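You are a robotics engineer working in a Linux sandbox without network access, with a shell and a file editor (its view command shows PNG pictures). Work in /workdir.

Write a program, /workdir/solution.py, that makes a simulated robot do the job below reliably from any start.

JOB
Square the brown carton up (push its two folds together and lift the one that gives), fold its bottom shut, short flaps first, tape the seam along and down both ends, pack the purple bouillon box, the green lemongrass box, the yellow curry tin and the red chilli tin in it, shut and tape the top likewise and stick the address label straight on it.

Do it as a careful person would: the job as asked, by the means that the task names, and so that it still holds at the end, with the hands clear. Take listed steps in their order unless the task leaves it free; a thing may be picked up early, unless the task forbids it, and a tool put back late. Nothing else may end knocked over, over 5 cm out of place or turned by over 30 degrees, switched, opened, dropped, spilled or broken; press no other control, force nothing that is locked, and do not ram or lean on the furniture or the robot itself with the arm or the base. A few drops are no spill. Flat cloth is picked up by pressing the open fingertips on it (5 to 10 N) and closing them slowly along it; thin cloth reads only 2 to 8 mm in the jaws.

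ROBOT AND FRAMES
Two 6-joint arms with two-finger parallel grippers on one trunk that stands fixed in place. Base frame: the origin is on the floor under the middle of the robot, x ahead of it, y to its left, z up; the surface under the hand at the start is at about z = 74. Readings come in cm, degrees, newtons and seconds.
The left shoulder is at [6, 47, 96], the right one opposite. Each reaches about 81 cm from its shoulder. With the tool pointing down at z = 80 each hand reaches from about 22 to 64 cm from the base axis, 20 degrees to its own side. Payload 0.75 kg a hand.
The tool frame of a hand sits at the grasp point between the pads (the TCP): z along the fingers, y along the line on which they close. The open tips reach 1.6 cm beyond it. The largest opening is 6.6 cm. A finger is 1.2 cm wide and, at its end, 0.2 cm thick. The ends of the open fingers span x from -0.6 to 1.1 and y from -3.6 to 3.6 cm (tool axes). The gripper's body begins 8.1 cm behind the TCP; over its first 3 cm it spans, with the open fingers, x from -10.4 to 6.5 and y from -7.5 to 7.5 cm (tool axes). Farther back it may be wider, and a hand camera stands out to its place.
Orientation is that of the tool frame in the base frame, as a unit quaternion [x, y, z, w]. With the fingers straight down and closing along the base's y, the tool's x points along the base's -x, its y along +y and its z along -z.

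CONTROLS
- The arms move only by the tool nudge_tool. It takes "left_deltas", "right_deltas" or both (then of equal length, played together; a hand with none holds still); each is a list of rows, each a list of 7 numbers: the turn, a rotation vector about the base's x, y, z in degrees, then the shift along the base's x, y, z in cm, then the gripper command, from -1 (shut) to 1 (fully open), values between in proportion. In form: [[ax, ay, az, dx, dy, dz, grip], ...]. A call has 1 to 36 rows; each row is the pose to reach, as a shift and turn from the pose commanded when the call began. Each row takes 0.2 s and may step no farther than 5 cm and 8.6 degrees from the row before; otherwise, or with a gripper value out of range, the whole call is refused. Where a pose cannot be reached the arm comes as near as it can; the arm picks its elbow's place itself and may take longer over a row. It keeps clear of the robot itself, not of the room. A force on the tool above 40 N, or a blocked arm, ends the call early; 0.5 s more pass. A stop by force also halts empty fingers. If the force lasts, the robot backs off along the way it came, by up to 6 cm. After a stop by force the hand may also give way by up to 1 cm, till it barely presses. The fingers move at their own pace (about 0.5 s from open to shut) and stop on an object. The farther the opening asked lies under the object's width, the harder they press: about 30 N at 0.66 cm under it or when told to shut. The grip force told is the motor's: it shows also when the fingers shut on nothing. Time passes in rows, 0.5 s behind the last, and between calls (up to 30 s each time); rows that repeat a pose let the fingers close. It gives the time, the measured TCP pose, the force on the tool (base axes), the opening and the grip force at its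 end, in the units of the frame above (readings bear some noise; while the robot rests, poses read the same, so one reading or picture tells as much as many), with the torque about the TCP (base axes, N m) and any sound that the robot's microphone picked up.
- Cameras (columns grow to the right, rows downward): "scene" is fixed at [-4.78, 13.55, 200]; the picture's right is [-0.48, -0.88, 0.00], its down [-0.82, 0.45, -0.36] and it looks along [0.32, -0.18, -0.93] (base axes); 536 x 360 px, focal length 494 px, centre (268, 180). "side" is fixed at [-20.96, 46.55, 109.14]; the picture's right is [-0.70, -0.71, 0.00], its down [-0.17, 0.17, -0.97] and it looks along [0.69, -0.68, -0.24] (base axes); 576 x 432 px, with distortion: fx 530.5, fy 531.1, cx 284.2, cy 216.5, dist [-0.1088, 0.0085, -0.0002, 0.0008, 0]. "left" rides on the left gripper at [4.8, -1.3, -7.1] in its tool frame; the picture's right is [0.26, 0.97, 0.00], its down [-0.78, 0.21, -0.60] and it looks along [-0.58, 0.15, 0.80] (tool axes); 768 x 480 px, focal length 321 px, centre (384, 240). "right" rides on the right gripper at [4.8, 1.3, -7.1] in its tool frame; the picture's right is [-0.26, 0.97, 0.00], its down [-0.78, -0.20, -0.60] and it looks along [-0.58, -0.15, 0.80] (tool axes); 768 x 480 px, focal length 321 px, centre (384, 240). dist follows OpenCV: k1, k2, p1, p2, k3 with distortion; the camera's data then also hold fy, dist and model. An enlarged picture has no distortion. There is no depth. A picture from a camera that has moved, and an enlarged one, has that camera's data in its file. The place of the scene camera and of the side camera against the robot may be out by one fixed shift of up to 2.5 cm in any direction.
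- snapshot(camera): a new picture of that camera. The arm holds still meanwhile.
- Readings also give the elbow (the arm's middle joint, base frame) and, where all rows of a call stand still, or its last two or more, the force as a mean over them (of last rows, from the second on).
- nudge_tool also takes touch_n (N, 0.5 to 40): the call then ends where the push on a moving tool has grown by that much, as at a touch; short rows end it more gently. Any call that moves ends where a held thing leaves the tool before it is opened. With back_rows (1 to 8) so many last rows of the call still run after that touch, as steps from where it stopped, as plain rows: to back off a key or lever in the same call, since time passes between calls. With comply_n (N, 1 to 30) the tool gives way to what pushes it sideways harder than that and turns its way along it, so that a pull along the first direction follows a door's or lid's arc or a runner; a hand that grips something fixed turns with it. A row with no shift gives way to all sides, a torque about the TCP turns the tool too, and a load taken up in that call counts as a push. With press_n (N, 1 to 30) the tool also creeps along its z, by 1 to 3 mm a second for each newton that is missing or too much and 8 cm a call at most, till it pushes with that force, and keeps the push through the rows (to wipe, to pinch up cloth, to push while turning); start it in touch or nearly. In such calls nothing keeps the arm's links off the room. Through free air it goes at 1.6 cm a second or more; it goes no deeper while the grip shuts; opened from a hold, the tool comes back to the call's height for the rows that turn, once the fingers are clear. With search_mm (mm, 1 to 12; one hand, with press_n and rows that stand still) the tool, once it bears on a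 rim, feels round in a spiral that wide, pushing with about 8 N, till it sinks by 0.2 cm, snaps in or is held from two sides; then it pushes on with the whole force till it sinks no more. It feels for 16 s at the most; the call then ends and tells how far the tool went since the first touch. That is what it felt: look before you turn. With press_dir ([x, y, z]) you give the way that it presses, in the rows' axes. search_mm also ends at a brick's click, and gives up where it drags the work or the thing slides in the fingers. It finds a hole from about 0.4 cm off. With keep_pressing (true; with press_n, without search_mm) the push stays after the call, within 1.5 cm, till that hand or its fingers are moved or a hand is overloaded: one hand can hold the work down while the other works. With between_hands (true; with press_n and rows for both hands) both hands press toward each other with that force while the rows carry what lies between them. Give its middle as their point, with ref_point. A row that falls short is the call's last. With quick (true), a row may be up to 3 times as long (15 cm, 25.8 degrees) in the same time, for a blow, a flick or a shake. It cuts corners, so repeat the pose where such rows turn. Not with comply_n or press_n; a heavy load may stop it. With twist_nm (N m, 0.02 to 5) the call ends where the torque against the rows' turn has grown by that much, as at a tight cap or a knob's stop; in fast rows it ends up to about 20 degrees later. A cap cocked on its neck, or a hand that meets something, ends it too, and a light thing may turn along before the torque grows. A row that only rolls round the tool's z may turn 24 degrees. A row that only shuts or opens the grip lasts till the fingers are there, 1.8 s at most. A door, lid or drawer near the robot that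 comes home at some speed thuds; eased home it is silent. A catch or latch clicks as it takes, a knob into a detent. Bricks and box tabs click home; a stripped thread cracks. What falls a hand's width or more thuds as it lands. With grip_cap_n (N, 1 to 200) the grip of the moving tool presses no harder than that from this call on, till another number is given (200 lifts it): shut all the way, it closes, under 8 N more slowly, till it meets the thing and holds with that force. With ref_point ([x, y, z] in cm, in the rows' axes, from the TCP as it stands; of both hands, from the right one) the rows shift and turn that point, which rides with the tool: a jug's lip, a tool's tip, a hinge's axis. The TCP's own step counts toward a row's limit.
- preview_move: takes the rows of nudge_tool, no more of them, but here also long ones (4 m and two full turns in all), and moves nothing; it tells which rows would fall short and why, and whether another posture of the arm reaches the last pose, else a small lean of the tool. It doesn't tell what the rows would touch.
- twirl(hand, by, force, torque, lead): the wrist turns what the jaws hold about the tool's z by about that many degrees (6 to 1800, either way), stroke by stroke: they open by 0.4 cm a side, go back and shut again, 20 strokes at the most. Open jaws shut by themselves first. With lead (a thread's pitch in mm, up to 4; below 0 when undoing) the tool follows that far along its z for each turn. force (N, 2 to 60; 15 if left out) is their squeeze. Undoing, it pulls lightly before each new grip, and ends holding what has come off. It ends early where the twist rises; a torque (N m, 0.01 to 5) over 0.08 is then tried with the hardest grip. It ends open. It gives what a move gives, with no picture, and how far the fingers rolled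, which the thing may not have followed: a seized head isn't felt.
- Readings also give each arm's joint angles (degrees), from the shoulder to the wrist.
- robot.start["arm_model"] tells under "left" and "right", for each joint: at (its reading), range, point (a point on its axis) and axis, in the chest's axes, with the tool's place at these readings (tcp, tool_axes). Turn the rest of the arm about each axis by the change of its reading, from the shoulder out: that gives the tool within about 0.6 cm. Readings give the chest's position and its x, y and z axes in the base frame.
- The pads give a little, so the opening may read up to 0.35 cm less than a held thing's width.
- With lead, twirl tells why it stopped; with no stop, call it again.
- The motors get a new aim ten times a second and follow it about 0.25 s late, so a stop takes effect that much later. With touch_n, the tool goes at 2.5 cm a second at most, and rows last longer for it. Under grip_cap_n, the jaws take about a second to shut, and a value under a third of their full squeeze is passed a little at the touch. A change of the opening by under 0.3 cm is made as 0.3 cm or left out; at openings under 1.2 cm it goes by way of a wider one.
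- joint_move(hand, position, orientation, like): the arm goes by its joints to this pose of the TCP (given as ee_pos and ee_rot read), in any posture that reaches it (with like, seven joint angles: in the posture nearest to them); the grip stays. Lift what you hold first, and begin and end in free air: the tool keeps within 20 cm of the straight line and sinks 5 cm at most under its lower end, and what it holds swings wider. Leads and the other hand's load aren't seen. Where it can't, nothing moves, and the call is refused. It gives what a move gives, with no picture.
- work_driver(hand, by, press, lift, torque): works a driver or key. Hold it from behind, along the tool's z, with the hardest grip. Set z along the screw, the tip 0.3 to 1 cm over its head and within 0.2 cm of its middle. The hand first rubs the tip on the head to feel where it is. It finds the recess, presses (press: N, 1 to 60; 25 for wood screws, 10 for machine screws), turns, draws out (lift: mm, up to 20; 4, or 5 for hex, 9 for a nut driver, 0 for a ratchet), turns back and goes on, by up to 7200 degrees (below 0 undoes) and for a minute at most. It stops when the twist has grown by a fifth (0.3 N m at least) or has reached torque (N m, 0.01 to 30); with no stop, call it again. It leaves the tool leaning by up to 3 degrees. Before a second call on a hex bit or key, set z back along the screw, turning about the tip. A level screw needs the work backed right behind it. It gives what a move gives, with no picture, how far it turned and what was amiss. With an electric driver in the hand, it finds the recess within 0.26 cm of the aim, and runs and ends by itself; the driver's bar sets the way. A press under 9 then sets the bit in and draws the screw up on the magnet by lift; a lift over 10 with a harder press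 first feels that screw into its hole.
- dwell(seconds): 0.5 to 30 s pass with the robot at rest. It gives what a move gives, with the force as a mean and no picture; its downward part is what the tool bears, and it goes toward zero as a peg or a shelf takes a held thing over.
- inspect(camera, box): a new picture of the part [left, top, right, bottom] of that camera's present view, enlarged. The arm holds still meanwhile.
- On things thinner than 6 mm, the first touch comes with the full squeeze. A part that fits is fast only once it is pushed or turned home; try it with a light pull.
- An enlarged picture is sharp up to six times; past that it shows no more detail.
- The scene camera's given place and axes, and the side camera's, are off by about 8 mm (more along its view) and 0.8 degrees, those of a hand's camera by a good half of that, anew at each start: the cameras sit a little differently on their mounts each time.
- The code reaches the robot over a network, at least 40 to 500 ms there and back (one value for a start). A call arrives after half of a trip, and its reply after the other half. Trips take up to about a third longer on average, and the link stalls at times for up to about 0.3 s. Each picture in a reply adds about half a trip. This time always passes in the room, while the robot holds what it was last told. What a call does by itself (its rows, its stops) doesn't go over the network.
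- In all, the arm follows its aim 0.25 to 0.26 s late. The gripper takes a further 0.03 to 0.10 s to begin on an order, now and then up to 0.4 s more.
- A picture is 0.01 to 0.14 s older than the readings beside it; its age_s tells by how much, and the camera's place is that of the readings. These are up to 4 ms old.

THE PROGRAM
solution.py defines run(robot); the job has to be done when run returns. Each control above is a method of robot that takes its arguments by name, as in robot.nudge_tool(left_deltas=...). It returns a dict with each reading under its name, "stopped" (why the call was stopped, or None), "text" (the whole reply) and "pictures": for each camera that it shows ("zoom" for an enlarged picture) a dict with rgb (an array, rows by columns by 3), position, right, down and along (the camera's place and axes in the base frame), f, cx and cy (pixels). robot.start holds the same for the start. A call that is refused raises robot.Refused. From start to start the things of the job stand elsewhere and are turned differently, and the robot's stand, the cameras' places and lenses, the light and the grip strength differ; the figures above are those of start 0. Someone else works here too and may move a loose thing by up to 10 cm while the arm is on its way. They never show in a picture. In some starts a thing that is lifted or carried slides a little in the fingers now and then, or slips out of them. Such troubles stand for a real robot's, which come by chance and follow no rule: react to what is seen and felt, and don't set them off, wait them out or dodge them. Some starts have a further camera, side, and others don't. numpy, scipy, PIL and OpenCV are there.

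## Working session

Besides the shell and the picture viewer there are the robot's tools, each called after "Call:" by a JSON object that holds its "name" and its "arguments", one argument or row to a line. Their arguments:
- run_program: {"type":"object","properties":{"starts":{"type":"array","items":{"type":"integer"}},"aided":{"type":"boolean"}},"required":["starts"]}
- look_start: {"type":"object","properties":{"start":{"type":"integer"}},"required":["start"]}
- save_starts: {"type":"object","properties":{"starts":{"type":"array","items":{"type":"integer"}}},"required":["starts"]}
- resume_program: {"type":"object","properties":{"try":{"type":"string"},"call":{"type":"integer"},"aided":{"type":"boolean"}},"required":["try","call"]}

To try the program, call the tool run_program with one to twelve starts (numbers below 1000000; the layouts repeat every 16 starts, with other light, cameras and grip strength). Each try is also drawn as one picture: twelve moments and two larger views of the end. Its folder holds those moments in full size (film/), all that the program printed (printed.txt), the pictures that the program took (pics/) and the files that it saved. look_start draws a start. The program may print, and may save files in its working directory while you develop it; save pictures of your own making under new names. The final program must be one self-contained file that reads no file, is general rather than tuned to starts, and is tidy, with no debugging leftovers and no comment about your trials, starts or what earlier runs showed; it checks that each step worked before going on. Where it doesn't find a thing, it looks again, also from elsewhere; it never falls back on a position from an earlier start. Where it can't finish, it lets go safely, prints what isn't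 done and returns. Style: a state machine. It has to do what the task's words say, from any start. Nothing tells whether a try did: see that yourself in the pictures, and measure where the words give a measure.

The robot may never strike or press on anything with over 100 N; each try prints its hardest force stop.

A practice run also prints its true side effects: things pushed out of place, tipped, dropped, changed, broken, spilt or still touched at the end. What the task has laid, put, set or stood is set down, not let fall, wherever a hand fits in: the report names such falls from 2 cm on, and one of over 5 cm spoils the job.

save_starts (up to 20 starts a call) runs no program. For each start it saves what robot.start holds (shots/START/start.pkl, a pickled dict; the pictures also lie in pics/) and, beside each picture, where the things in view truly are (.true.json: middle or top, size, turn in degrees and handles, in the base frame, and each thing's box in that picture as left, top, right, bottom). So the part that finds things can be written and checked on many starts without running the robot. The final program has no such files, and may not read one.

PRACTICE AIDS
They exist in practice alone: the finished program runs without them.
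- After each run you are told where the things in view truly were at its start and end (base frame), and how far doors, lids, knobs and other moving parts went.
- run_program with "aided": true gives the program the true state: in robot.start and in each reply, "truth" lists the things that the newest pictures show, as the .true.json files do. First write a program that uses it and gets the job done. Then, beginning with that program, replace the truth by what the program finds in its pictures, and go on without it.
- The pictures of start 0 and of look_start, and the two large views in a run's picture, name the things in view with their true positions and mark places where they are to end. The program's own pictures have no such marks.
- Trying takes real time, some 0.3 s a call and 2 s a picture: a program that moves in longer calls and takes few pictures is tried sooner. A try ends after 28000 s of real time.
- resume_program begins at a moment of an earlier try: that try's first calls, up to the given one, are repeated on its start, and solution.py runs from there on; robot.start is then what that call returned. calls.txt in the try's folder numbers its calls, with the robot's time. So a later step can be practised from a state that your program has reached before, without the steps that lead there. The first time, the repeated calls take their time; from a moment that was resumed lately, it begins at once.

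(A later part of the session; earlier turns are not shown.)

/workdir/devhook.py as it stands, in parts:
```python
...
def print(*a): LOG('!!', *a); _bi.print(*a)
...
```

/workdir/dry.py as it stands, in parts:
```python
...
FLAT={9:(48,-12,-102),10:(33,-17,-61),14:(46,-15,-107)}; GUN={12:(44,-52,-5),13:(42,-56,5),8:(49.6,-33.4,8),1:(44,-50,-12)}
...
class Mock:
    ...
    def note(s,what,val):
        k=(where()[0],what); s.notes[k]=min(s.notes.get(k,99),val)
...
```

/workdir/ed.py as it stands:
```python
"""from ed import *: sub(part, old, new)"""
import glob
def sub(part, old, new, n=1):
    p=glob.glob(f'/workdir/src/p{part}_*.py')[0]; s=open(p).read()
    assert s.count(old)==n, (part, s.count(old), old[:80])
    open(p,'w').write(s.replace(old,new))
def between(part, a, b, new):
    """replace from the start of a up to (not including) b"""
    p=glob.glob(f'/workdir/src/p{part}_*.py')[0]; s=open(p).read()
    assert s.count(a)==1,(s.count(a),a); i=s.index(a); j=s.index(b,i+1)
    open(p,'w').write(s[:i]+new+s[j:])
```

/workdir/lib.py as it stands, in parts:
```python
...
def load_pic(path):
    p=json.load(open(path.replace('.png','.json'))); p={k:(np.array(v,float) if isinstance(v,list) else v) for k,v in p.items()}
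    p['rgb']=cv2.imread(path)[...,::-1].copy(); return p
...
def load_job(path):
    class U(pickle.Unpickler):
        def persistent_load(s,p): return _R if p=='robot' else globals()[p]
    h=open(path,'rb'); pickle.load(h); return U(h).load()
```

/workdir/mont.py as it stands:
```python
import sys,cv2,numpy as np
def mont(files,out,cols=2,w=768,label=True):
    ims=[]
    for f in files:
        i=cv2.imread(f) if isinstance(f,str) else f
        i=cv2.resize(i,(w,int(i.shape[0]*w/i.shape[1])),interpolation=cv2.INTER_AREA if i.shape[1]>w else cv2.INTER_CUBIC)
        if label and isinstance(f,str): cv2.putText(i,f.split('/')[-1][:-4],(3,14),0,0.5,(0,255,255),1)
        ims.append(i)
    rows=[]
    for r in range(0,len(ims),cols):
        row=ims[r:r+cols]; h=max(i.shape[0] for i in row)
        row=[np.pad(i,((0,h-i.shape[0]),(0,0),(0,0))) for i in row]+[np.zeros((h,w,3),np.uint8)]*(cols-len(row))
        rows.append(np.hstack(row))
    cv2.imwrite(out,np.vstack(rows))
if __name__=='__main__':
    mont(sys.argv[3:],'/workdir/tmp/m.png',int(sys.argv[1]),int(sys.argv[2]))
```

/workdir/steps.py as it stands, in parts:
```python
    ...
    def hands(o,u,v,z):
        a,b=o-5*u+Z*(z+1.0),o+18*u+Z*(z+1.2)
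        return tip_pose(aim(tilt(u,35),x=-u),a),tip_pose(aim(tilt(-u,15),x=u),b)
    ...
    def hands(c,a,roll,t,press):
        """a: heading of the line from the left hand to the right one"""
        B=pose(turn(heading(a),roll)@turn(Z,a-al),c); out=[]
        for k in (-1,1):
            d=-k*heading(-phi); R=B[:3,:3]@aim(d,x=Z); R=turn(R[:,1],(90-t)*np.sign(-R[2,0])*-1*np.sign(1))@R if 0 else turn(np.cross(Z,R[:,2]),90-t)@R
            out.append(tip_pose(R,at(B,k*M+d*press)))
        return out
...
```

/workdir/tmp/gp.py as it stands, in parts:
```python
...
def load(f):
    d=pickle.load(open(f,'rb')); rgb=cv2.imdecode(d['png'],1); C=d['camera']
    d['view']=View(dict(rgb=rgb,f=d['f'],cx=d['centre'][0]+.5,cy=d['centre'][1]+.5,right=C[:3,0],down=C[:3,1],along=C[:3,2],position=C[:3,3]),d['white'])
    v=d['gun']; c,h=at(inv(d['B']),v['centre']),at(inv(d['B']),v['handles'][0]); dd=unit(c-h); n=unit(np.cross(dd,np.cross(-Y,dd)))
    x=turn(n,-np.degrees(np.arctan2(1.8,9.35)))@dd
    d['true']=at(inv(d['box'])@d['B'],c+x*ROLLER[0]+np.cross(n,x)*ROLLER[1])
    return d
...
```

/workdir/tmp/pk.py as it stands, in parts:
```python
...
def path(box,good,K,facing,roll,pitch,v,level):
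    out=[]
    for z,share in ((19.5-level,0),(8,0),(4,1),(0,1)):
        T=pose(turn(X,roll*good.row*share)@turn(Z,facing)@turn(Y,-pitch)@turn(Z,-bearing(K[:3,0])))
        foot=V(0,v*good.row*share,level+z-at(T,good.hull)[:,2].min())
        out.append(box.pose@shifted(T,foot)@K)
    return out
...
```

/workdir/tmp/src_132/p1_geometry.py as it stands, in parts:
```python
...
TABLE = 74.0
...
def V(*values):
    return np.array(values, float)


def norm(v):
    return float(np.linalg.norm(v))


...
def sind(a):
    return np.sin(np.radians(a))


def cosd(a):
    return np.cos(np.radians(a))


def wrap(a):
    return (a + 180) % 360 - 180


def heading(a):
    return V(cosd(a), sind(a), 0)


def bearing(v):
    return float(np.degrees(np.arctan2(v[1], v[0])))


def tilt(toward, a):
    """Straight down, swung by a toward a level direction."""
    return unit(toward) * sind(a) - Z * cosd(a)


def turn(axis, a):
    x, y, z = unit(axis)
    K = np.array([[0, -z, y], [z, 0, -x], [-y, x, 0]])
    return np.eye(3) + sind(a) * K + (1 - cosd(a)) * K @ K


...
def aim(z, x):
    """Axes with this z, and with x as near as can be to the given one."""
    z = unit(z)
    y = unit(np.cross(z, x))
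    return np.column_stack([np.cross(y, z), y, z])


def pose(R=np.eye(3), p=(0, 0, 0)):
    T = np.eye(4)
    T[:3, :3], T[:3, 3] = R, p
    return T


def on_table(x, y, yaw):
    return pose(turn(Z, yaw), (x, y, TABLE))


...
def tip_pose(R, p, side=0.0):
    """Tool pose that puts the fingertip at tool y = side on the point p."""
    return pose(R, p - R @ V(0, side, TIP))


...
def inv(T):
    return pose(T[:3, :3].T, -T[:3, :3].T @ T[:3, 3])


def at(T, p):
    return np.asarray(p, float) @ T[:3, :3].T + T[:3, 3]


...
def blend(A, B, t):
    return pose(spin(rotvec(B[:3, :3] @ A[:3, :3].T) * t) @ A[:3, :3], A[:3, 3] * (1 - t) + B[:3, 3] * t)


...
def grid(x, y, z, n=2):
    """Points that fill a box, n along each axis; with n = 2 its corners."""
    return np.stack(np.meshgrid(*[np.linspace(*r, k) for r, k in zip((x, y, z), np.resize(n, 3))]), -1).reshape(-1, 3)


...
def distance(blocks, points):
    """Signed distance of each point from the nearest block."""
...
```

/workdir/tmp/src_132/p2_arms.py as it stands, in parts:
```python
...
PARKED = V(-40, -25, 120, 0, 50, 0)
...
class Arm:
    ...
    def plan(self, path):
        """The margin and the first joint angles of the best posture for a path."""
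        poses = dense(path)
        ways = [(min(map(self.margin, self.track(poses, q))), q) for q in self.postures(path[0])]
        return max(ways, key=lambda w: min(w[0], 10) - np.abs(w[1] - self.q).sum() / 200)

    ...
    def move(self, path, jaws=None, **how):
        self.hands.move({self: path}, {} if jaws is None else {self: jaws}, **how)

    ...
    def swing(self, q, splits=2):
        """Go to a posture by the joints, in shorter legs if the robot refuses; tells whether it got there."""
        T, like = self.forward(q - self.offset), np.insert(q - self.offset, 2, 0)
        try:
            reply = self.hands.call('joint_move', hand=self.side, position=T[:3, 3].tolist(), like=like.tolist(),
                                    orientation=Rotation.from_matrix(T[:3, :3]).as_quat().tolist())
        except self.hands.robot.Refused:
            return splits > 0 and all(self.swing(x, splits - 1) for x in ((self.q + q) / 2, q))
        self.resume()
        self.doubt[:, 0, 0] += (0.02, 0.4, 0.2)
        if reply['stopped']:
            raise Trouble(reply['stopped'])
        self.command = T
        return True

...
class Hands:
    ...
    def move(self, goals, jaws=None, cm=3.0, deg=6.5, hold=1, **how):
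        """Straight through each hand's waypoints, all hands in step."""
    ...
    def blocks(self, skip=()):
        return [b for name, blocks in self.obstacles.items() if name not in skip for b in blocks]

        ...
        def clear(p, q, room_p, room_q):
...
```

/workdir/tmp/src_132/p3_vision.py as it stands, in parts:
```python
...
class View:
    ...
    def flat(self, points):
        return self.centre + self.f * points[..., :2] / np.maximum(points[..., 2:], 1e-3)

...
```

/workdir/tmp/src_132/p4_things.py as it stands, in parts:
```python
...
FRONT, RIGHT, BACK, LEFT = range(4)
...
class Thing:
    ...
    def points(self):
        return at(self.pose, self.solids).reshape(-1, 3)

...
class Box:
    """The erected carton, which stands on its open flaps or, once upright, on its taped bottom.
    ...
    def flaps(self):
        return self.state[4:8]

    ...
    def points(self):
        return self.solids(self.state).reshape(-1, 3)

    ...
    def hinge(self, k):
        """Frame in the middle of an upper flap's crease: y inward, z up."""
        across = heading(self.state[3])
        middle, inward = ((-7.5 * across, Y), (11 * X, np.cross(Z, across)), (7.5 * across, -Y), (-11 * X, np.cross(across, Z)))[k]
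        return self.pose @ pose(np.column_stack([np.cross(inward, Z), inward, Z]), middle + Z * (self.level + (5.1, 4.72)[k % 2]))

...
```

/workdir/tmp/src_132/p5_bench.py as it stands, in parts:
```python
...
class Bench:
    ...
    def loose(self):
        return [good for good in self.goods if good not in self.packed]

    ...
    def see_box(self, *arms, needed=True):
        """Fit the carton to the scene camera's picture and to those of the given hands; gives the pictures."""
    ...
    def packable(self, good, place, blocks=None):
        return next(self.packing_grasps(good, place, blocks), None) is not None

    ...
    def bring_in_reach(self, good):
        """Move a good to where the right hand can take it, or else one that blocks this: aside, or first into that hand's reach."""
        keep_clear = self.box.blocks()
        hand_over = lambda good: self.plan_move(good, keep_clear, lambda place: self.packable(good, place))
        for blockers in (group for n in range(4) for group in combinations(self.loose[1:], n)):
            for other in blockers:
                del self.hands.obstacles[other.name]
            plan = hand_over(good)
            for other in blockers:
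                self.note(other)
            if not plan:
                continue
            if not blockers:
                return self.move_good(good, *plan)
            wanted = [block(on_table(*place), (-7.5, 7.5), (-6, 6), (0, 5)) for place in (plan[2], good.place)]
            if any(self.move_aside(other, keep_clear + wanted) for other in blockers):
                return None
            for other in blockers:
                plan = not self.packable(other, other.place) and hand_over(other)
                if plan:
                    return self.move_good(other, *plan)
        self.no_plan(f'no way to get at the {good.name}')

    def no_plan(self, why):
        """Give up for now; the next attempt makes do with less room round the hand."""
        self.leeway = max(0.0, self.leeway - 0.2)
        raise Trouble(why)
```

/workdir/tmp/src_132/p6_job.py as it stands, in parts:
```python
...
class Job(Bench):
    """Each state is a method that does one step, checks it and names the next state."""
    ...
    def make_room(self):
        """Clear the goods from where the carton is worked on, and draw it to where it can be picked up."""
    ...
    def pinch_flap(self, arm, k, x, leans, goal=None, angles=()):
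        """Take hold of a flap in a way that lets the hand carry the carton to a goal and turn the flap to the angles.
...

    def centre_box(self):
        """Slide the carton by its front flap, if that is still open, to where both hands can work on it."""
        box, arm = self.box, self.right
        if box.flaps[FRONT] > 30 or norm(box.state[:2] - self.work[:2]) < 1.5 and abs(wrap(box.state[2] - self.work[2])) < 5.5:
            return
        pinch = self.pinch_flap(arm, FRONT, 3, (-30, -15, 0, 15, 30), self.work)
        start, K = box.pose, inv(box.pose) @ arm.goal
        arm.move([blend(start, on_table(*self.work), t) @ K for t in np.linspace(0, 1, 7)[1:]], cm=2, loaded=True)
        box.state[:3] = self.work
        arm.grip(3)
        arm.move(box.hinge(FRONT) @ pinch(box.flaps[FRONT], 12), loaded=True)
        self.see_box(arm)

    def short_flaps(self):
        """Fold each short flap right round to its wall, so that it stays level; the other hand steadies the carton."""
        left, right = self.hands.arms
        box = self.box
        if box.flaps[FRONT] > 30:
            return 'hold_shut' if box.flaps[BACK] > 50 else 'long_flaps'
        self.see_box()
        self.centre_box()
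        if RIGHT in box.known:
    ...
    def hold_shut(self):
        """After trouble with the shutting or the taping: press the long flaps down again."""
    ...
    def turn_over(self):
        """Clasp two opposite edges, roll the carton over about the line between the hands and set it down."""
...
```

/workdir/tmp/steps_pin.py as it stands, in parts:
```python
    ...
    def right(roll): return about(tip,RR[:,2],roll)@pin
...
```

View /workdir/runs/132_start91/film.png

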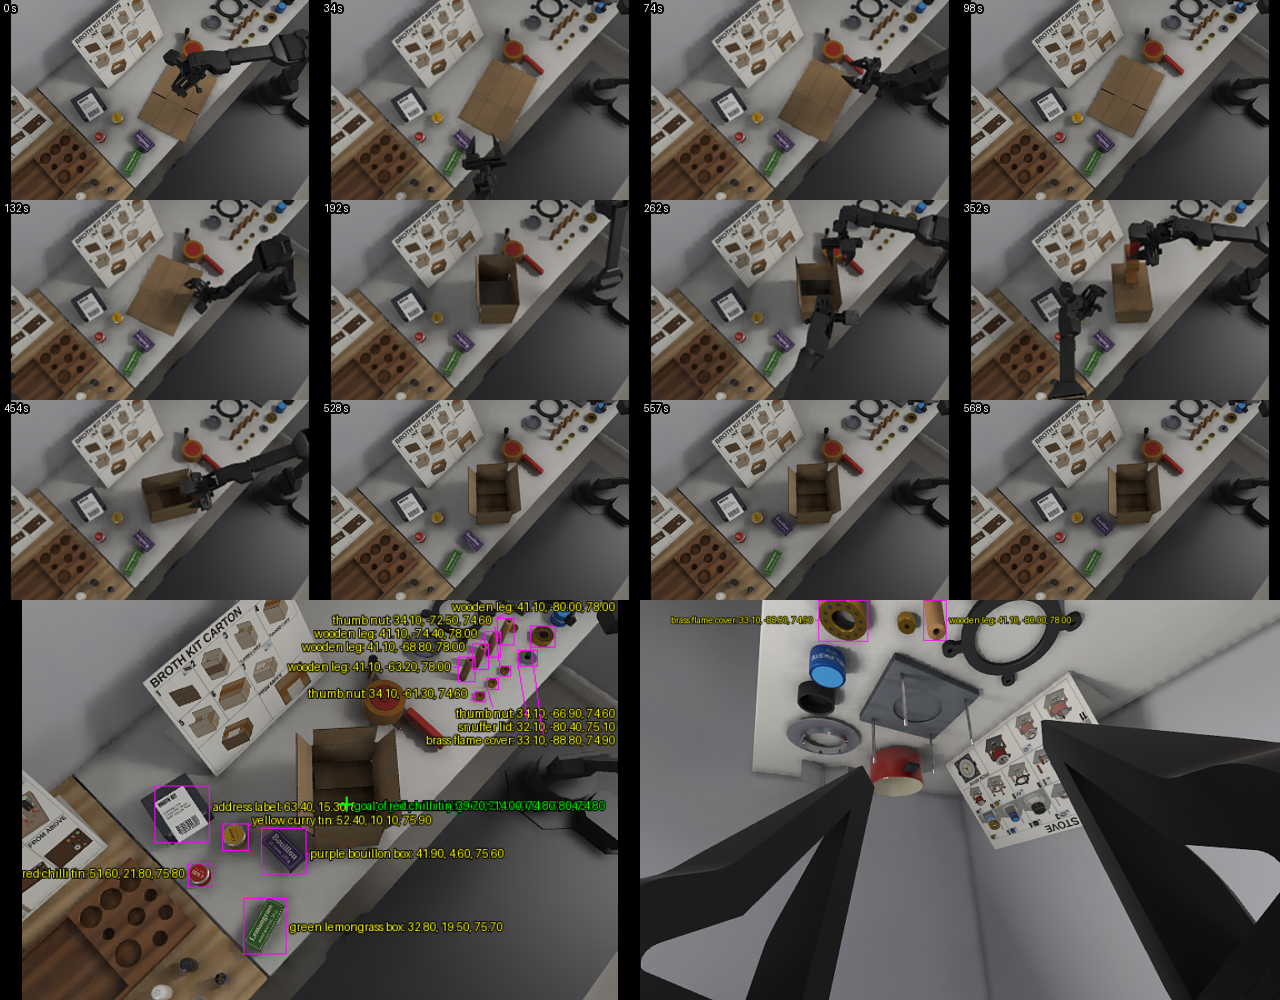

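```bash
cd /workdir
sed -n 130,227p src/p4_things.py; cat tmp/mc.py | head -70
```

```text
    def solids(self, state):
        T = on_table(*state[:3]) @ pose(np.column_stack([X, -Z, Y]), Z * self.level - 7.5 * heading(state[3]) - Y * BOARD / 2)
        return at(T, carton_solids(state[3], state[4:8], state[8:]))

    @property
    def points(self):
        return self.solids(self.state).reshape(-1, 3)

    def blocks(self):
        """The space within the walls, up to the highest flap, and the upper flaps."""
        x = 11 + BOARD + 7.5 * abs(cosd(self.state[3]))
        return [block(self.pose, (-x, x), (-7.5 - BOARD, 7.5 + BOARD), (0, self.points[:, 2].max() - TABLE))] + [
            block(self.hinge(k) @ pose(turn(X, -self.flaps[k])), (-half, half), (-BOARD, 3 * (self.flaps[k] < 10)), (0, FLAP))
            for k, half in enumerate(HALVES)]

    def room_inside(self, points):
        """Clearance from the inner faces of the upper flaps and, with a margin as the hand could land on their rim, of the walls."""
        walls = [block(self.hinge(k), (-half, half), (-9, 0), (-10, 0)) for k, half in enumerate(HALVES)]
        flaps = [block(self.hinge(k) @ pose(turn(X, -self.flaps[k])), (-half, half), (-9, 0), (0, FLAP)) for k, half in enumerate(HALVES)]
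        return min(distance(walls, points).min() - 0.6, distance(flaps, points).min())

    def hinge(self, k):
        """Frame in the middle of an upper flap's crease: y inward, z up."""
        across = heading(self.state[3])
        middle, inward = ((-7.5 * across, Y), (11 * X, np.cross(Z, across)), (7.5 * across, -Y), (-11 * X, np.cross(across, Z)))[k]
        return self.pose @ pose(np.column_stack([np.cross(inward, Z), inward, Z]), middle + Z * (self.level + (5.1, 4.72)[k % 2]))

    def short_flap_angle(self, k, views):
        """The angle at which a short flap's free edge lies on the sharpest change from card to something else."""
        def contrast(view, card, a):
            edge = at(self.hinge(k), [on_flap(a, FLAP, -BOARD / 2, x) for x in range(-6, 7)])
            uv = view.pixel(edge)
            d = unit(uv[-1] - uv[0])[::-1] * (1, -1) * 0.55 * view.f / view.local(edge)[:, 2:]
            d *= np.sign(d[6] @ (view.pixel(self.hinge(k)[:3, 3]) - uv[6]))
            free = ((uv > 20) & (uv < view.size - 20)).all(1) & (sample(view.dark, uv + d) + sample(view.dark, uv - d) < 1.2)
            if free.sum() < 4:
                return 0.05
            uv, d = uv[free], d[free]
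            on_card = np.minimum(sample(card, uv + d), sample(card, uv + 2 * d)) > 0.4
            steps = [np.median((sample(x, uv + d) - sample(x, uv - d)) * on_card) for x in (np.log(view.light), view.chroma)]
            return np.abs(steps).sum() * on_card.mean() ** 2
        cards = [view.tint('card') * (view.chroma < 0.8) for view in views]
        return max(range(-10, 108, 3), key=lambda a: sum(np.sqrt(contrast(*x, a)) for x in zip(views, cards)) * (1.1 if a > 82 else 1))

    def fit(self, views, least, wide=False):
        """Refine the state by the carton's silhouette, of which at least that share must be found; wide looks far around."""
        state = self.state.copy()
        vary = lambda i, values: likeliest(views, 'card', self.solids, [state + np.eye(12)[i] * (x - state[i]) for x in values])
        for span in (12, 6, 3) if wide else ():
            for i, scale in ((0, 1), (1, 1), (2, 5), (0, 1), (1, 1), (2, 5)):
                state = vary(i, state[i] + scale * np.linspace(-span, span, 13))
        free = np.array([k not in self.known for k in range(-4, 8)])
        spread = np.r_[1, 1, 4, 2.5, [6] * 4, [0.5 if self.upright else 5] * 4]
        fit = Fit(views, 'card', self.solids, state, np.where(free, spread, 0.01), 24, 3.0)
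        found = fit.share > least and fit.count > 50
        if found:
            self.state = fit.x
        return found


def on_flap(a, r, off=0.0, x=0.0):
    """In a hinge's frame: the point r from the crease and off above the outer face of a flap at the angle a."""
    return V(x, r * sind(a) - (BOARD + off) * cosd(a), r * cosd(a) + (BOARD + off) * sind(a))


def flap_pinch(a, camera, lean=0.0, r=5.3, x=0.0):
    """Tool pose round a flap, with the camera toward x (1) or -x (-1) and the hand leaning that way."""
    return tip_pose(turn(X, -a) @ aim(tilt(-camera * X, lean), camera * X), on_flap(a, r, -BOARD / 2, x))


def fingertip(p, camera, out, lean=0.0, width=OPEN):
    """Tool pose with the inner fingertip at p, the hand tilted out over the wall."""
    R = aim(tilt(Y, out) * cosd(lean) - camera * X * sind(lean), camera * X)
    return tip_pose(R, p, np.sign(R[1, 1]) * (width / 2 + 0.1))


def give(a, most):
    """How far arm and carton yield while a flap is pushed through the angle a."""
    return Y * most * np.clip(a / 25, 0, 1) * max(0, cosd(a)) * (1 + a / 150)


def tuck(camera, first, out):
    """Rows of angle, tool pose and opening that push a short flap round and squeeze it to its wall."""
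    rows = []
    for a in np.r_[np.arange(first, 90, 7.5), np.linspace(90, 161, 10)]:
        p = on_flap(a, np.interp(a, (90, 161), (5.6, 4.7)), 0.1, -1.5 * camera) + give(a, 1.0)
        t = np.interp(a, (0, 80, 161), (out, 22, 17))
        width = OPEN if a < 100 else min(OPEN, (p[1] + 0.3) / cosd(t))
        rows.append((a, fingertip(p, camera, t, np.interp(a, (50, 100), (0, 12)), width), width))
    return rows


def gun_pose(x, z, lean):
    """The hanging gun in the frame of the carton's top: its roller at x and z, its handle leaning to the left."""
    along = tilt(X, lean)
    R = np.column_stack([along, np.cross(-Y, along), -Y])
    return pose(R, V(x, 0, z) - R @ ROLLER)
"""Monte Carlo of the logistics only: python3 tmp/mc.py first last"""
import sys; sys.path.insert(0,'/workdir')
import lib; from lib import *
import dry as D
LAY=D.LAY
def case(seed,verbose=False):
    rng=np.random.default_rng(seed); n=seed%16; rb=D.Mock(n); L=LAY[n]; J=rb.job=Job(rb); ev=[]
    W={g.name:np.array(L[g.name],float) for g in J.goods}
    J.flat.place=(V(*D.FLAT[n]) if n in D.FLAT else np.array(L['brown carton'],float))+rng.normal(0,(.5,.5,2))
    J.gun.place=V(*D.GUN[n]) if n in D.GUN else np.array(L['gun?'],float); p=L['address label']+(0,0,90); p[2]=(p[2]+90)%180-90; J.label.place=p
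    for g in J.goods: g.place=W[g.name]
    for t in J.goods+[J.flat,J.gun,J.label]: J.note(t)
    def jog(g,d,a):
        for _ in range(200):
            p=g.place+np.r_[heading(rng.uniform(0,360))[:2]*rng.uniform(0,d),rng.uniform(-a,a)]; h=at(on_table(*p),g.hull[g.hull[:,2]==0]+Z)
            if distance(J.hands.blocks([g.name]),h).min()>0.8 and h[:,0].min()>25 and h[:,1].max()<20 and h[:,0].max()<62: g.place=p; J.note(g); return
    for g in J.goods: jog(g,1.5,12)
    if seed//16%2: jog(J.goods[rng.integers(4)],10,30)
    J.edge=min(t.points[:,0].min() for t in J.goods+[J.flat]); J.border=min(22,max(g.points[:,1].max() for g in J.goods)+2.5); J.work=V(np.clip(J.edge+11.5,40,41),-14.5,-46)
    for a in J.hands.arms: a.reading=PARKED.copy()
    def moved(g,arm,K,p): ev.append(f'{g.name.split()[1][:4]}{arm.side[0].upper()}{g.place[:2].round().astype(int)}>{p[:2].round().astype(int)}'); g.place=p+rng.normal(0,(.25,.25,1)); J.note(g)
    J.move_good=moved; J.park=lambda *a: None; J.locate=lambda *a: None
    class Drag(Exception): pass
    def grip(*a,**k): raise Drag
    J.right.grip=grip; sp=J.scoop_place
    def scoop(): r=sp(); J.target=r[0]; return r
    J.scoop_place=scoop; t0=time.time(); ok=True
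    try:
        for k in range(22):
            try:
                if J.make_room()=='stand_up': break
            except Drag: ev.append('drag'); J.flat.place=J.target+rng.normal(0,(.2,.2,.5)); J.note(J.flat)
        else: raise Trouble('make_room loops')
        ev.append('|'); J.box=Box(J.work+(0,0,0)+rng.normal(0,(.4,.4,1.5)),90,True); J.box.flaps[[FRONT,BACK]]=-24.5; J.note(J.box)
        for k in range(40):
            if not J.loose: break
            g=J.loose[0]
            if J.packable(g,g.place): J.packed.append(g); del J.hands.obstacles[g.name]; ev.append('+'+g.name[:3])
            else: J.bring_in_reach(g)
        else: raise Trouble('pack loops')
    except Trouble as e: ok=False; ev.append(f'TROUBLE {e} '+str([g.place.round().astype(int).tolist() for g in J.loose]))
    case.job=J
    return ok,f'{seed} L{n} cpu {time.time()-t0:.0f} '+' '.join(ev)
if __name__=='__main__':
    from multiprocessing import Pool
    R=[]
    for ok,line in Pool(2).imap(case,range(int(sys.argv[1]),int(sys.argv[2]))): R.append(ok); print(line[:400],flush=True)
    print(sum(R),'of',len(R))
```

```bash
cd /workdir; cat > tmp/mc3.py <<'EOF'
"""a good is moved while packing: python3 tmp/mc3.py first last  (pickles the stuck cases)"""
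import sys; sys.path.insert(0,'/workdir')
import lib; from lib import *
import dry as D
LAY=D.LAY
def setup(seed):
    rng=np.random.default_rng(seed); n=seed%16; rb=D.Mock(n); L=LAY[n]; J=rb.job=Job(rb); ev=[]
    J.flat.place=(V(*D.FLAT[n]) if n in D.FLAT else np.array(L['brown carton'],float))
    J.gun.place=V(*D.GUN[n]) if n in D.GUN else np.array(L['gun?'],float); p=L['address label']+(0,0,90); p[2]=(p[2]+90)%180-90; J.label.place=p
    for g in J.goods: g.place=np.array(L[g.name],float)
    for t in J.goods+[J.flat,J.gun,J.label]: J.note(t)
    J.edge=min(t.points[:,0].min() for t in J.goods+[J.flat]); J.border=min(22,max(g.points[:,1].max() for g in J.goods)+2.5); J.work=V(np.clip(J.edge+11.5,40,41),-14.5,-46)
    for a in J.hands.arms: a.reading=PARKED.copy()
    J.park=lambda *a: None; J.locate=lambda *a: None
    return J,rng,ev
def roomy(n):
    f=f'/workdir/tmp/room{n}.pkl'
    if not os.path.exists(f):
        J,rng,ev=setup(n)
        def moved(g,arm,K,p): g.place=p.copy(); J.note(g)
        J.move_good=moved
        class Drag(Exception): pass
        def grip(*a,**k): raise Drag
        J.right.grip=grip; sp=J.scoop_place
        def scoop(): r=sp(); J.target=r[0]; return r
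        J.scoop_place=scoop
        for k in range(22):
            try:
                if J.make_room()=='stand_up': break
            except Drag: J.flat.place=J.target.copy(); J.note(J.flat)
        pickle.dump([g.place for g in J.goods],open(f,'wb'))
    return pickle.load(open(f,'rb'))
def case(seed):
    J,rng,ev=setup(seed); t0=time.time(); ok=True
    for g,p in zip(J.goods,roomy(seed%16)): g.place=p+rng.normal(0,(.3,.3,2)); J.note(g)
    J.box=Box(J.work+rng.normal(0,(.5,.5,1.5)),90,True); J.box.flaps[[FRONT,BACK]]=-24.5; J.note(J.box)
    victim=[J.goods[rng.integers(4)]]
    def jog(g):
        if victim!=[g]: return False
        victim.clear(); bl=J.hands.blocks([g.name,'carton'])+J.box.blocks()[:1]
        for _ in range(300):
            p=g.place+np.r_[heading(rng.uniform(0,360))[:2]*rng.uniform(4,10),0]; h=at(on_table(*p),g.hull[g.hull[:,2]==0]+Z)
            if distance(bl,h).min()>1.0 and h[:,0].min()>J.edge-1 and h[:,1].max()<J.border+3 and h[:,0].max()<64:
                g.place=p; J.note(g); ev.append(f'JOG{g.name[:3]}{p.round().astype(int)}'); return True
    def moved(g,arm,K,p):
        if not jog(g): ev.append(f'{g.name[:3]}{arm.side[0].upper()}>{p[:2].round().astype(int)}'); g.place=p+rng.normal(0,(.25,.25,1)); J.note(g)
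    J.move_good=moved
    def slide(goal): ev.append(f'BOX{(goal-J.work).round().astype(int)}'); J.box.state[:3]=goal+rng.normal(0,(.5,.5,1.5)); J.note(J.box)
    J.slide_box=slide
    effort=0
    while J.loose:
        g=J.loose[0]; effort+=1
        if effort>22: ok=False; ev.append('STUCK '+str([g.place.round().astype(int).tolist() for g in J.loose])); break
        try:
            if J.packable(g,g.place):
                if not jog(g): J.packed.append(g); del J.hands.obstacles[g.name]; ev.append('+'+g.name[:3]); effort=0
            else: J.bring_in_reach(g)
        except Trouble as e: ev.append('!'); effort+=3 if J.leeway else 8
    case.job=J
    return ok,f'{seed} L{seed%16} cpu {time.time()-t0:.0f} '+' '.join(ev)
if __name__=='__main__':
    from multiprocessing import Pool
    Pool(2).map(roomy,range(16)); R=[]
    seeds=eval(sys.argv[1])
    for ok,line in Pool(2).imap(case,seeds):
        R.append(ok)
        if not ok or 'BOX' in line or len(seeds)<40: print(line[:260],flush=True)
    print(sum(R),'of',len(R),'failed',[s for s,r in zip(seeds,R) if not r])
EOF
export OMP_NUM_THREADS=1 OPENBLAS_NUM_THREADS=1; time timeout 560 python3 tmp/mc3.py "range(128)"
```

```text
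23 L7 cpu 1 JOGpur[ 27  -3 195] ! ! ! STUCK [[27, -3, 195], [26, 12, -61], [44, 5, 322], [45, 13, 21]]
26 L10 cpu 4 +pur greL>[28 12] +gre JOGyel[52  1 43] ! ! ! STUCK [[52, 1, 43], [40, 4, 40]]
59 L11 cpu 4 JOGpur[43  4  2] ! ! ! STUCK [[43, 4, 2], [33, 19, -75], [52, 10, -21], [52, 22, 18]]
61 L13 cpu 19 greL>[48 16] JOGpur[ 45   0 152] ! ! ! STUCK [[45, 0, 152], [48, 17, -1], [30, 1, 239], [54, 10, -54]]
73 L9 cpu 32 greL>[28  2] purL>[28 12] +pur greL>[28  4] +gre JOGyel[  48    4 -117] ! ! ! STUCK [[48, 4, -117], [37, 17, 79]]
79 L15 cpu 1 JOGpur[39  4  3] ! ! ! STUCK [[39, 4, 3], [35, 18, 170], [47, 11, 103], [48, 21, 158]]
real	9m20.016s
user	0m54.803s
sys	0m0.261s
```

```bash
cd /workdir; pkill -f mc3.py
python3 - <<'EOF'
from ed import *
sub(5,'''        """Move a good to where the right hand can take it, or else one that blocks this: aside, or first into that hand's reach."""''',
'''        """Move a good to where the right hand can take it, or else one that blocks this: aside, or first into that hand's reach.
        Failing that, slide the carton away from it."""''')
sub(5,'''        self.no_plan(f'no way to get at the {good.name}')
''','''        goal = self.box_place_away_from(good)
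        if norm(goal[:2] - self.box.state[:2]) > 2.5:
            return self.slide_box(goal)
        self.no_plan(f'no way to get at the {good.name}')

    def box_place_away_from(self, good):
        others, now = self.hands.blocks(['carton']), self.box.state[:3]
        foot = lambda place: at(on_table(*place), grid((-11.5, 11.5), (-8, 8), (1, 1), (9, 7, 1)))
        way = lambda place: np.vstack([foot(now + (place - now) * t) for t in (0.5, 1)])
        places = [self.work + (x, y, a) for x in range(-4, 7, 2) for y in range(-10, 1, 2) for a in (-20, -10, 0, 10)]
        free = [place for place in places if foot(place)[:, 0].min() > self.edge - 1 and distance(others, way(place)).min() > 1]
        return max([now] + free, key=lambda place: distance(good.blocks(), foot(place)).min())
''')
between(6,'    def centre_box(self):','    def short_flaps(self):','''    def slide_box(self, goal):
        """Slide the open carton by its front flap."""
        box, arm = self.box, self.right
        pinch = self.pinch_flap(arm, FRONT, 3, (-30, -15, 0, 15, 30), goal)
        start, K = box.pose, inv(box.pose) @ arm.goal
        arm.move([blend(start, on_table(*goal), t) @ K for t in np.linspace(0, 1, 7)[1:]], cm=2, loaded=True)
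        box.state[:3] = goal
        arm.grip(3)
        arm.move(box.hinge(FRONT) @ pinch(box.flaps[FRONT], 12), loaded=True)
        self.see_box(arm)

    def centre_box(self):
        """Bring the carton, if it has strayed, to where both hands can work on it."""
        box = self.box
        if box.flaps[FRONT] > 30 or norm(box.state[:2] - self.work[:2]) < 1.5 and abs(wrap(box.state[2] - self.work[2])) < 5.5:
            return
        self.slide_box(self.work)

''')
EOF
export OMP_NUM_THREADS=1 OPENBLAS_NUM_THREADS=1; time timeout 500 python3 tmp/mc3.py "[23,26,59,61,73,79]"
```

```text
23 L7 cpu 3 JOGpur[ 27  -3 195] BOX[  6 -10 -10] +pur greL>[27 10] +gre +yel redL>[44 10] +red
26 L10 cpu 5 +pur greL>[28 12] +gre JOGyel[52  1 43] BOX[ -4 -10  10] +yel +red
59 L11 cpu 9 JOGpur[43  4  2] BOX[ -4 -10  10] purL>[42  4] +pur greL>[29 12] +gre yelL>[48  6] +yel redL>[45  9] +red
61 L13 cpu 24 greL>[48 16] JOGpur[ 45   0 152] BOX[  2 -10  10] purL>[45  0] +pur greL>[41  6] +gre +yel redL>[51  4] +red
73 L9 cpu 30 greL>[28  2] purL>[28 12] +pur greL>[28  4] +gre JOGyel[  48    4 -117] BOX[ -4 -10  10] +yel redL>[35 15] +red
79 L15 cpu 3 JOGpur[39  4  3] BOX[  6 -10 -20] +pur greL>[33 10] +gre yelL>[45  9] +yel redL>[44 10] +red
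6 of 6 failed []
real	0m43.277s
user	1m6.595s
sys	0m0.236s
```

```bash
cd /workdir; python3 - <<'EOF'
from ed import *
sub(5,"key=lambda place: distance(good.blocks(), foot(place)).min())","key=lambda place: min(distance(good.blocks(), foot(place)).min(), 10) - norm(place - now) / 20)")
EOF
cat > tmp/cl.py <<'EOF'
from lib import *
j=load_job(glob.glob('runs/129_start73/job_*turn_over.pkl')[0]); corner=V(11.35-3.3*sind(40),3.3*cosd(40)-7.85,0)
def clasp(arm, middle, line, roll, pitch, press):
    B = pose(turn(heading(line), roll) @ turn(Z, line - bearing(corner)), middle)
    inward = arm.sign * heading(-40)
    R = B[:3, :3] @ aim(inward, Z)
    return tip_pose(turn(np.cross(Z, R[:, 2]), 90 - pitch) @ R, at(B, -arm.sign * corner + inward * press))
for h in (11.5,6.4):
  for p in [(42.4,-9.3,-19),(40.5,-14.5,-46),(42,-6,-46),(47,-14,-46),(47,-10,-25),(35,-14,-46),(40,-22,-46),(46,-21,-46),(40,-14,-15),(40,-14,-80),(44,-18,-75),(38,-6,-5),(36,-8,-70)]:
    out=[]
    for pitch in (50,35,20):
      m=[]
      for arm in j.hands.arms:
        a=V(*p[:2],TABLE+h); b=V(*j.work[:2],TABLE+h); l0=p[2]+bearing(corner); l1=j.work[2]+bearing(corner)
        m.append(max(arm.plan([clasp(arm,*x) for x in [(a+Z*5,l0,r,pitch,-5.5),(a,l0,r,pitch,-4.5),(a,l0,r,pitch,1.3),(b,l1,r,pitch,1.3),(b+Z*5,l1,r,pitch,-5.5)]])[0] for r in (0,)))
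      out.append(np.round(m))
    print(h,p,*out)
EOF
PYTHONPATH=.:$PYTHONPATH python3 tmp/cl.py
```

```text
11.5 (42.4, -9.3, -19) [-4. 18.] [-5. 24.] [-6. 28.]
11.5 (40.5, -14.5, -46) [22. 46.] [29. 47.] [24. 47.]
11.5 (42, -6, -46) [22. 40.] [30. 43.] [25. 42.]
11.5 (47, -14, -46) [22. 37.] [23. 40.] [11. 40.]
11.5 (47, -10, -25) [ 6. 15.] [16. 20.] [ 6. 24.]
11.5 (35, -14, -46) [17. 46.] [22. 42.] [23. 42.]
11.5 (40, -22, -46) [21. 46.] [18. 47.] [-9. 47.]
11.5 (46, -21, -46) [17. 38.] [ 7. 43.] [-9. 45.]
11.5 (40, -14, -15) [-4. 21.] [-37.  28.] [-17.  33.]
11.5 (40, -14, -80) [ 8. 25.] [ 0. 16.] [-9. 27.]
11.5 (44, -18, -75) [-9. 34.] [-9. 27.] [-9. 34.]
11.5 (38, -6, -5) [-96.   1.] [-37.  13.] [-17.  20.]
11.5 (36, -8, -70) [22. 25.] [32. 17.] [25. 28.]
6.4 (42.4, -9.3, -19) [-1. 13.] [-5. 20.] [-6. 24.]
6.4 (40.5, -14.5, -46) [20. 38.] [23. 41.] [21. 40.]
6.4 (42, -6, -46) [20. 34.] [24. 37.] [21. 37.]
6.4 (47, -14, -46) [20. 30.] [19. 34.] [10. 35.]
6.4 (47, -10, -25) [ 7. 10.] [11. 16.] [ 7. 20.]
6.4 (35, -14, -46) [17. 39.] [17. 37.] [21. 34.]
6.4 (40, -22, -46) [18. 38.] [14. 41.] [-9. 40.]
6.4 (46, -21, -46) [12. 31.] [ 5. 37.] [-9. 40.]
6.4 (40, -14, -15) [-83.  16.] [-42.  23.] [-18.  29.]
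6.4 (40, -14, -80) [ 3. 25.] [ 2. 12.] [-9. 17.]
6.4 (44, -18, -75) [-9. 35.] [-9. 22.] [-9. 25.]
6.4 (38, -6, -5) [-83.   2.] [-42.  12.] [-18.  18.]
6.4 (36, -8, -70) [20. 30.] [26. 14.] [21. 19.]
```

```bash
cd /workdir; cat > tmp/cl.py <<'EOF'
from lib import *
j=load_job(glob.glob('runs/129_start73/job_*turn_over.pkl')[0]); j.hands.obstacles={}
def clasp(arm, T, h, angle, pitch, camera, press):
    inward = arm.sign * heading(-angle)
    p = -arm.sign * V(11.35 - 3.3 * sind(angle), 3.3 * cosd(angle) - 7.85, 0) + inward * press + Z * h
    return T @ tip_pose(aim(tilt(inward, pitch), camera * Z), p)
for h in (11.5,6.4):
  for p in [(42.4,-9.3,-19),(40,-14,-15),(47,-10,-25),(46,-21,-46),(40,-14,-80),(44,-18,-75),(38,-6,-5),(46,-12,-10)]:
    out=[]
    for arm in j.hands.arms:
      res=[]
      for angle in (40,55,68,25):
       for pitch in (50,35,62):
        for camera in (1,-1):
          A,B=on_table(*p),on_table(*j.work); c=lambda T,z,pr: clasp(arm,T,h+z,angle,pitch,camera,pr)
          path=[c(A,5,-5.5),c(A,0,-4.5),c(A,0,1.3),c(B,0,1.3),c(B,0,-4.5),c(B,5,-5.5)]
          res.append((round(min(arm.plan(path)[0],15)),round(at(path[2],arm.shapes[-1])[:,2].min()-TABLE),angle,pitch,camera))
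      ok=[r for r in res if r[0]>4 and r[1]>1]; out.append(ok[0] if ok else None)
    print(h,p,*out)
EOF
PYTHONPATH=.:$PYTHONPATH python3 tmp/cl.py
```

```text
11.5 (42.4, -9.3, -19) (9, 11, 40, 35, -1) (15, 10, 40, 50, 1)
11.5 (40, -14, -15) (15, 11, 40, 35, -1) (15, 10, 40, 50, 1)
11.5 (47, -10, -25) (6, 10, 40, 50, 1) (15, 10, 40, 50, 1)
11.5 (46, -21, -46) (15, 10, 40, 50, 1) (15, 10, 40, 50, 1)
11.5 (40, -14, -80) (8, 10, 40, 50, 1) (15, 10, 40, 50, 1)
11.5 (44, -18, -75) (8, 10, 25, 50, 1) (15, 10, 40, 50, 1)
11.5 (38, -6, -5) (14, 11, 40, 35, -1) (13, 11, 40, 35, 1)
11.5 (46, -12, -10) (15, 11, 40, 35, -1) (14, 10, 55, 50, 1)
6.4 (42.4, -9.3, -19) (5, 6, 40, 50, -1) (13, 4, 40, 50, 1)
6.4 (40, -14, -15) (8, 6, 40, 35, -1) (15, 4, 40, 50, 1)
6.4 (47, -10, -25) (7, 4, 40, 50, 1) (10, 4, 40, 50, 1)
6.4 (46, -21, -46) (12, 4, 40, 50, 1) (15, 4, 40, 50, 1)
6.4 (40, -14, -80) (8, 4, 25, 50, 1) (15, 4, 40, 50, 1)
6.4 (44, -18, -75) (6, 4, 25, 50, 1) (15, 4, 40, 50, 1)
6.4 (38, -6, -5) (6, 6, 40, 50, -1) (12, 6, 40, 35, 1)
6.4 (46, -12, -10) (9, 6, 40, 35, -1) (9, 4, 55, 50, 1)
```

```bash
cd /workdir
python3 mont.py 2 640 runs/132_start89/pics/309_zoom.png runs/132_start89/pics/317_right.png runs/132_start89/pics/313_left.png runs/132_start89/film/11_440s.png; sed -n '/^def search/,/^class /p' src/p3_vision.py | head -40
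```

```text
def search(view, colour, solids, level, region, yaws, around=None):
    """Slide the solids' footprint over a level; gives its best contrast, x, y and yaw in the region (x0, x1, y0, y1)."""
    k = 3.0
    r = int(k * (max(np.linalg.norm(S[:, :2], axis=1).max() for S in list(solids) + (around or [])) + 2))
    xs, ys = (np.arange(lo * k - r, hi * k + r) / k for lo, hi in (region[:2], region[2:]))
    image = sample(view.tint(colour), view.pixel(np.stack(np.meshgrid(xs, ys, [level]), -1)[:, :, 0]))

    def footprint(shapes, yaw):
        mask = np.zeros((2 * r + 1, 2 * r + 1), np.uint8)
        for S in shapes:
            cv2.fillConvexPoly(mask, cv2.convexHull(np.round((S @ turn(Z, yaw).T)[:, :2] * k + r).astype(np.int32)), 1)
        return mask

    best = []
    for yaw in yaws:
        inside = footprint(solids, yaw)
        ring = (footprint(around, yaw) if around else cv2.dilate(inside, cv2.getStructuringElement(cv2.MORPH_ELLIPSE, (11, 11)))) & (1 - inside)
        score = cv2.matchTemplate(image, (inside / inside.sum() - ring / ring.sum()).astype(np.float32), cv2.TM_CCORR)
        row, column = np.unravel_index(score.argmax(), score.shape)
        best.append((float(score.max()), xs[column + r], ys[row + r], yaw))
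    return max(best)


def likeliest(views, colour, model, options):
    """The option whose silhouette covers the most of a colour and the least of anything else."""
    images = [((view.tint(colour) - 0.45) * (1 - view.hidden(colour)))[::2, ::2] for view in views]

    def score(x):
        solids, total = model(x), 0.0
        for view, evidence in zip(views, images):
            cover = np.zeros(evidence.shape, np.uint8)
            for uv, _ in view.outlines(view.local(solids)).values():
                cv2.fillConvexPoly(cover, np.round(uv * 4).astype(np.int32), 1, cv2.LINE_8, 3)
            total += float(np.sum(evidence * cover))
        return total
    return max(options, key=score)


def coverage(view, points, aside):
    """The share of the points that are browner or glossier than the card on both sides; None if too few are visible."""
```

View /workdir/tmp/m.png

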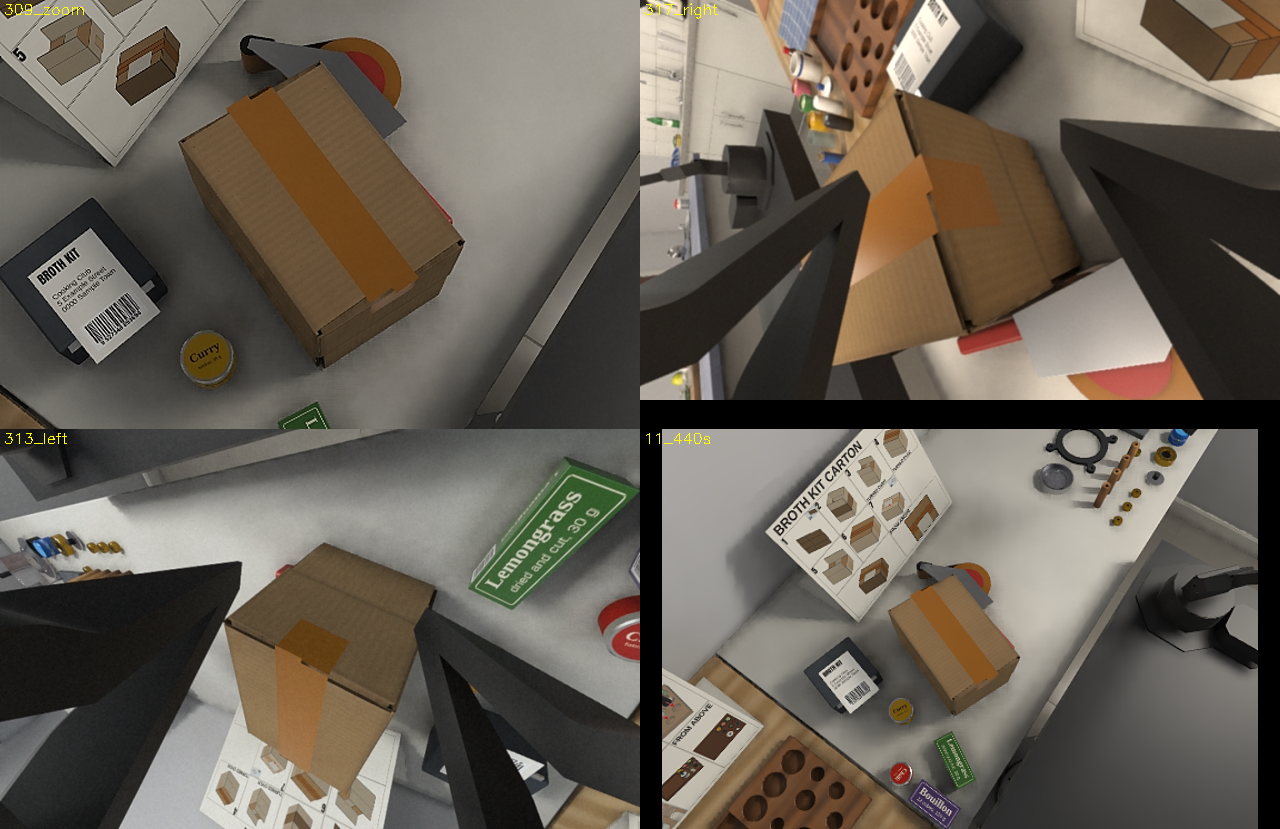

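```bash
cd /workdir
cat > tmp/ug.py <<'EOF'
from lib import *
out=[]
for f,z in (('309_zoom',79.6),('317_right',79.6),('317_right',77.5)):
    p=load_pic(f'runs/132_start89/pics/{f}.png'); k=12
    xs,ys=np.arange(26*k,66*k)/k,np.arange(-40*k,-10*k)/k
    P=np.stack(np.meshgrid(xs,ys,[z]),-1)[:,:,0]-p['position']
    d=P@p['along']; u=P@p['right']/d*p['f']+p['cx']; v=P@p['down']/d*p['f']+p['cy']
    im=cv2.remap(p['rgb'][...,::-1],u.astype('f4'),v.astype('f4'),cv2.INTER_LINEAR)[::-1].copy()
    for x in range(30,66,5): cv2.line(im,((x-26)*k,0),((x-26)*k,999),(255,255,0),1); cv2.putText(im,str(x),((x-26)*k+2,12),0,.4,(0,255,255))
    for y in range(-35,-10,5): cv2.line(im,(0,(-10-y)*k),(999,(-10-y)*k),(255,255,0),1); cv2.putText(im,str(y),(0,(-10-y)*k-2),0,.4,(0,255,255))
    out.append(im)
cv2.imwrite('tmp/m.png',np.hstack(out))
EOF
PYTHONPATH=.:$PYTHONPATH python3 tmp/ug.py
```

```text
(no output)
```

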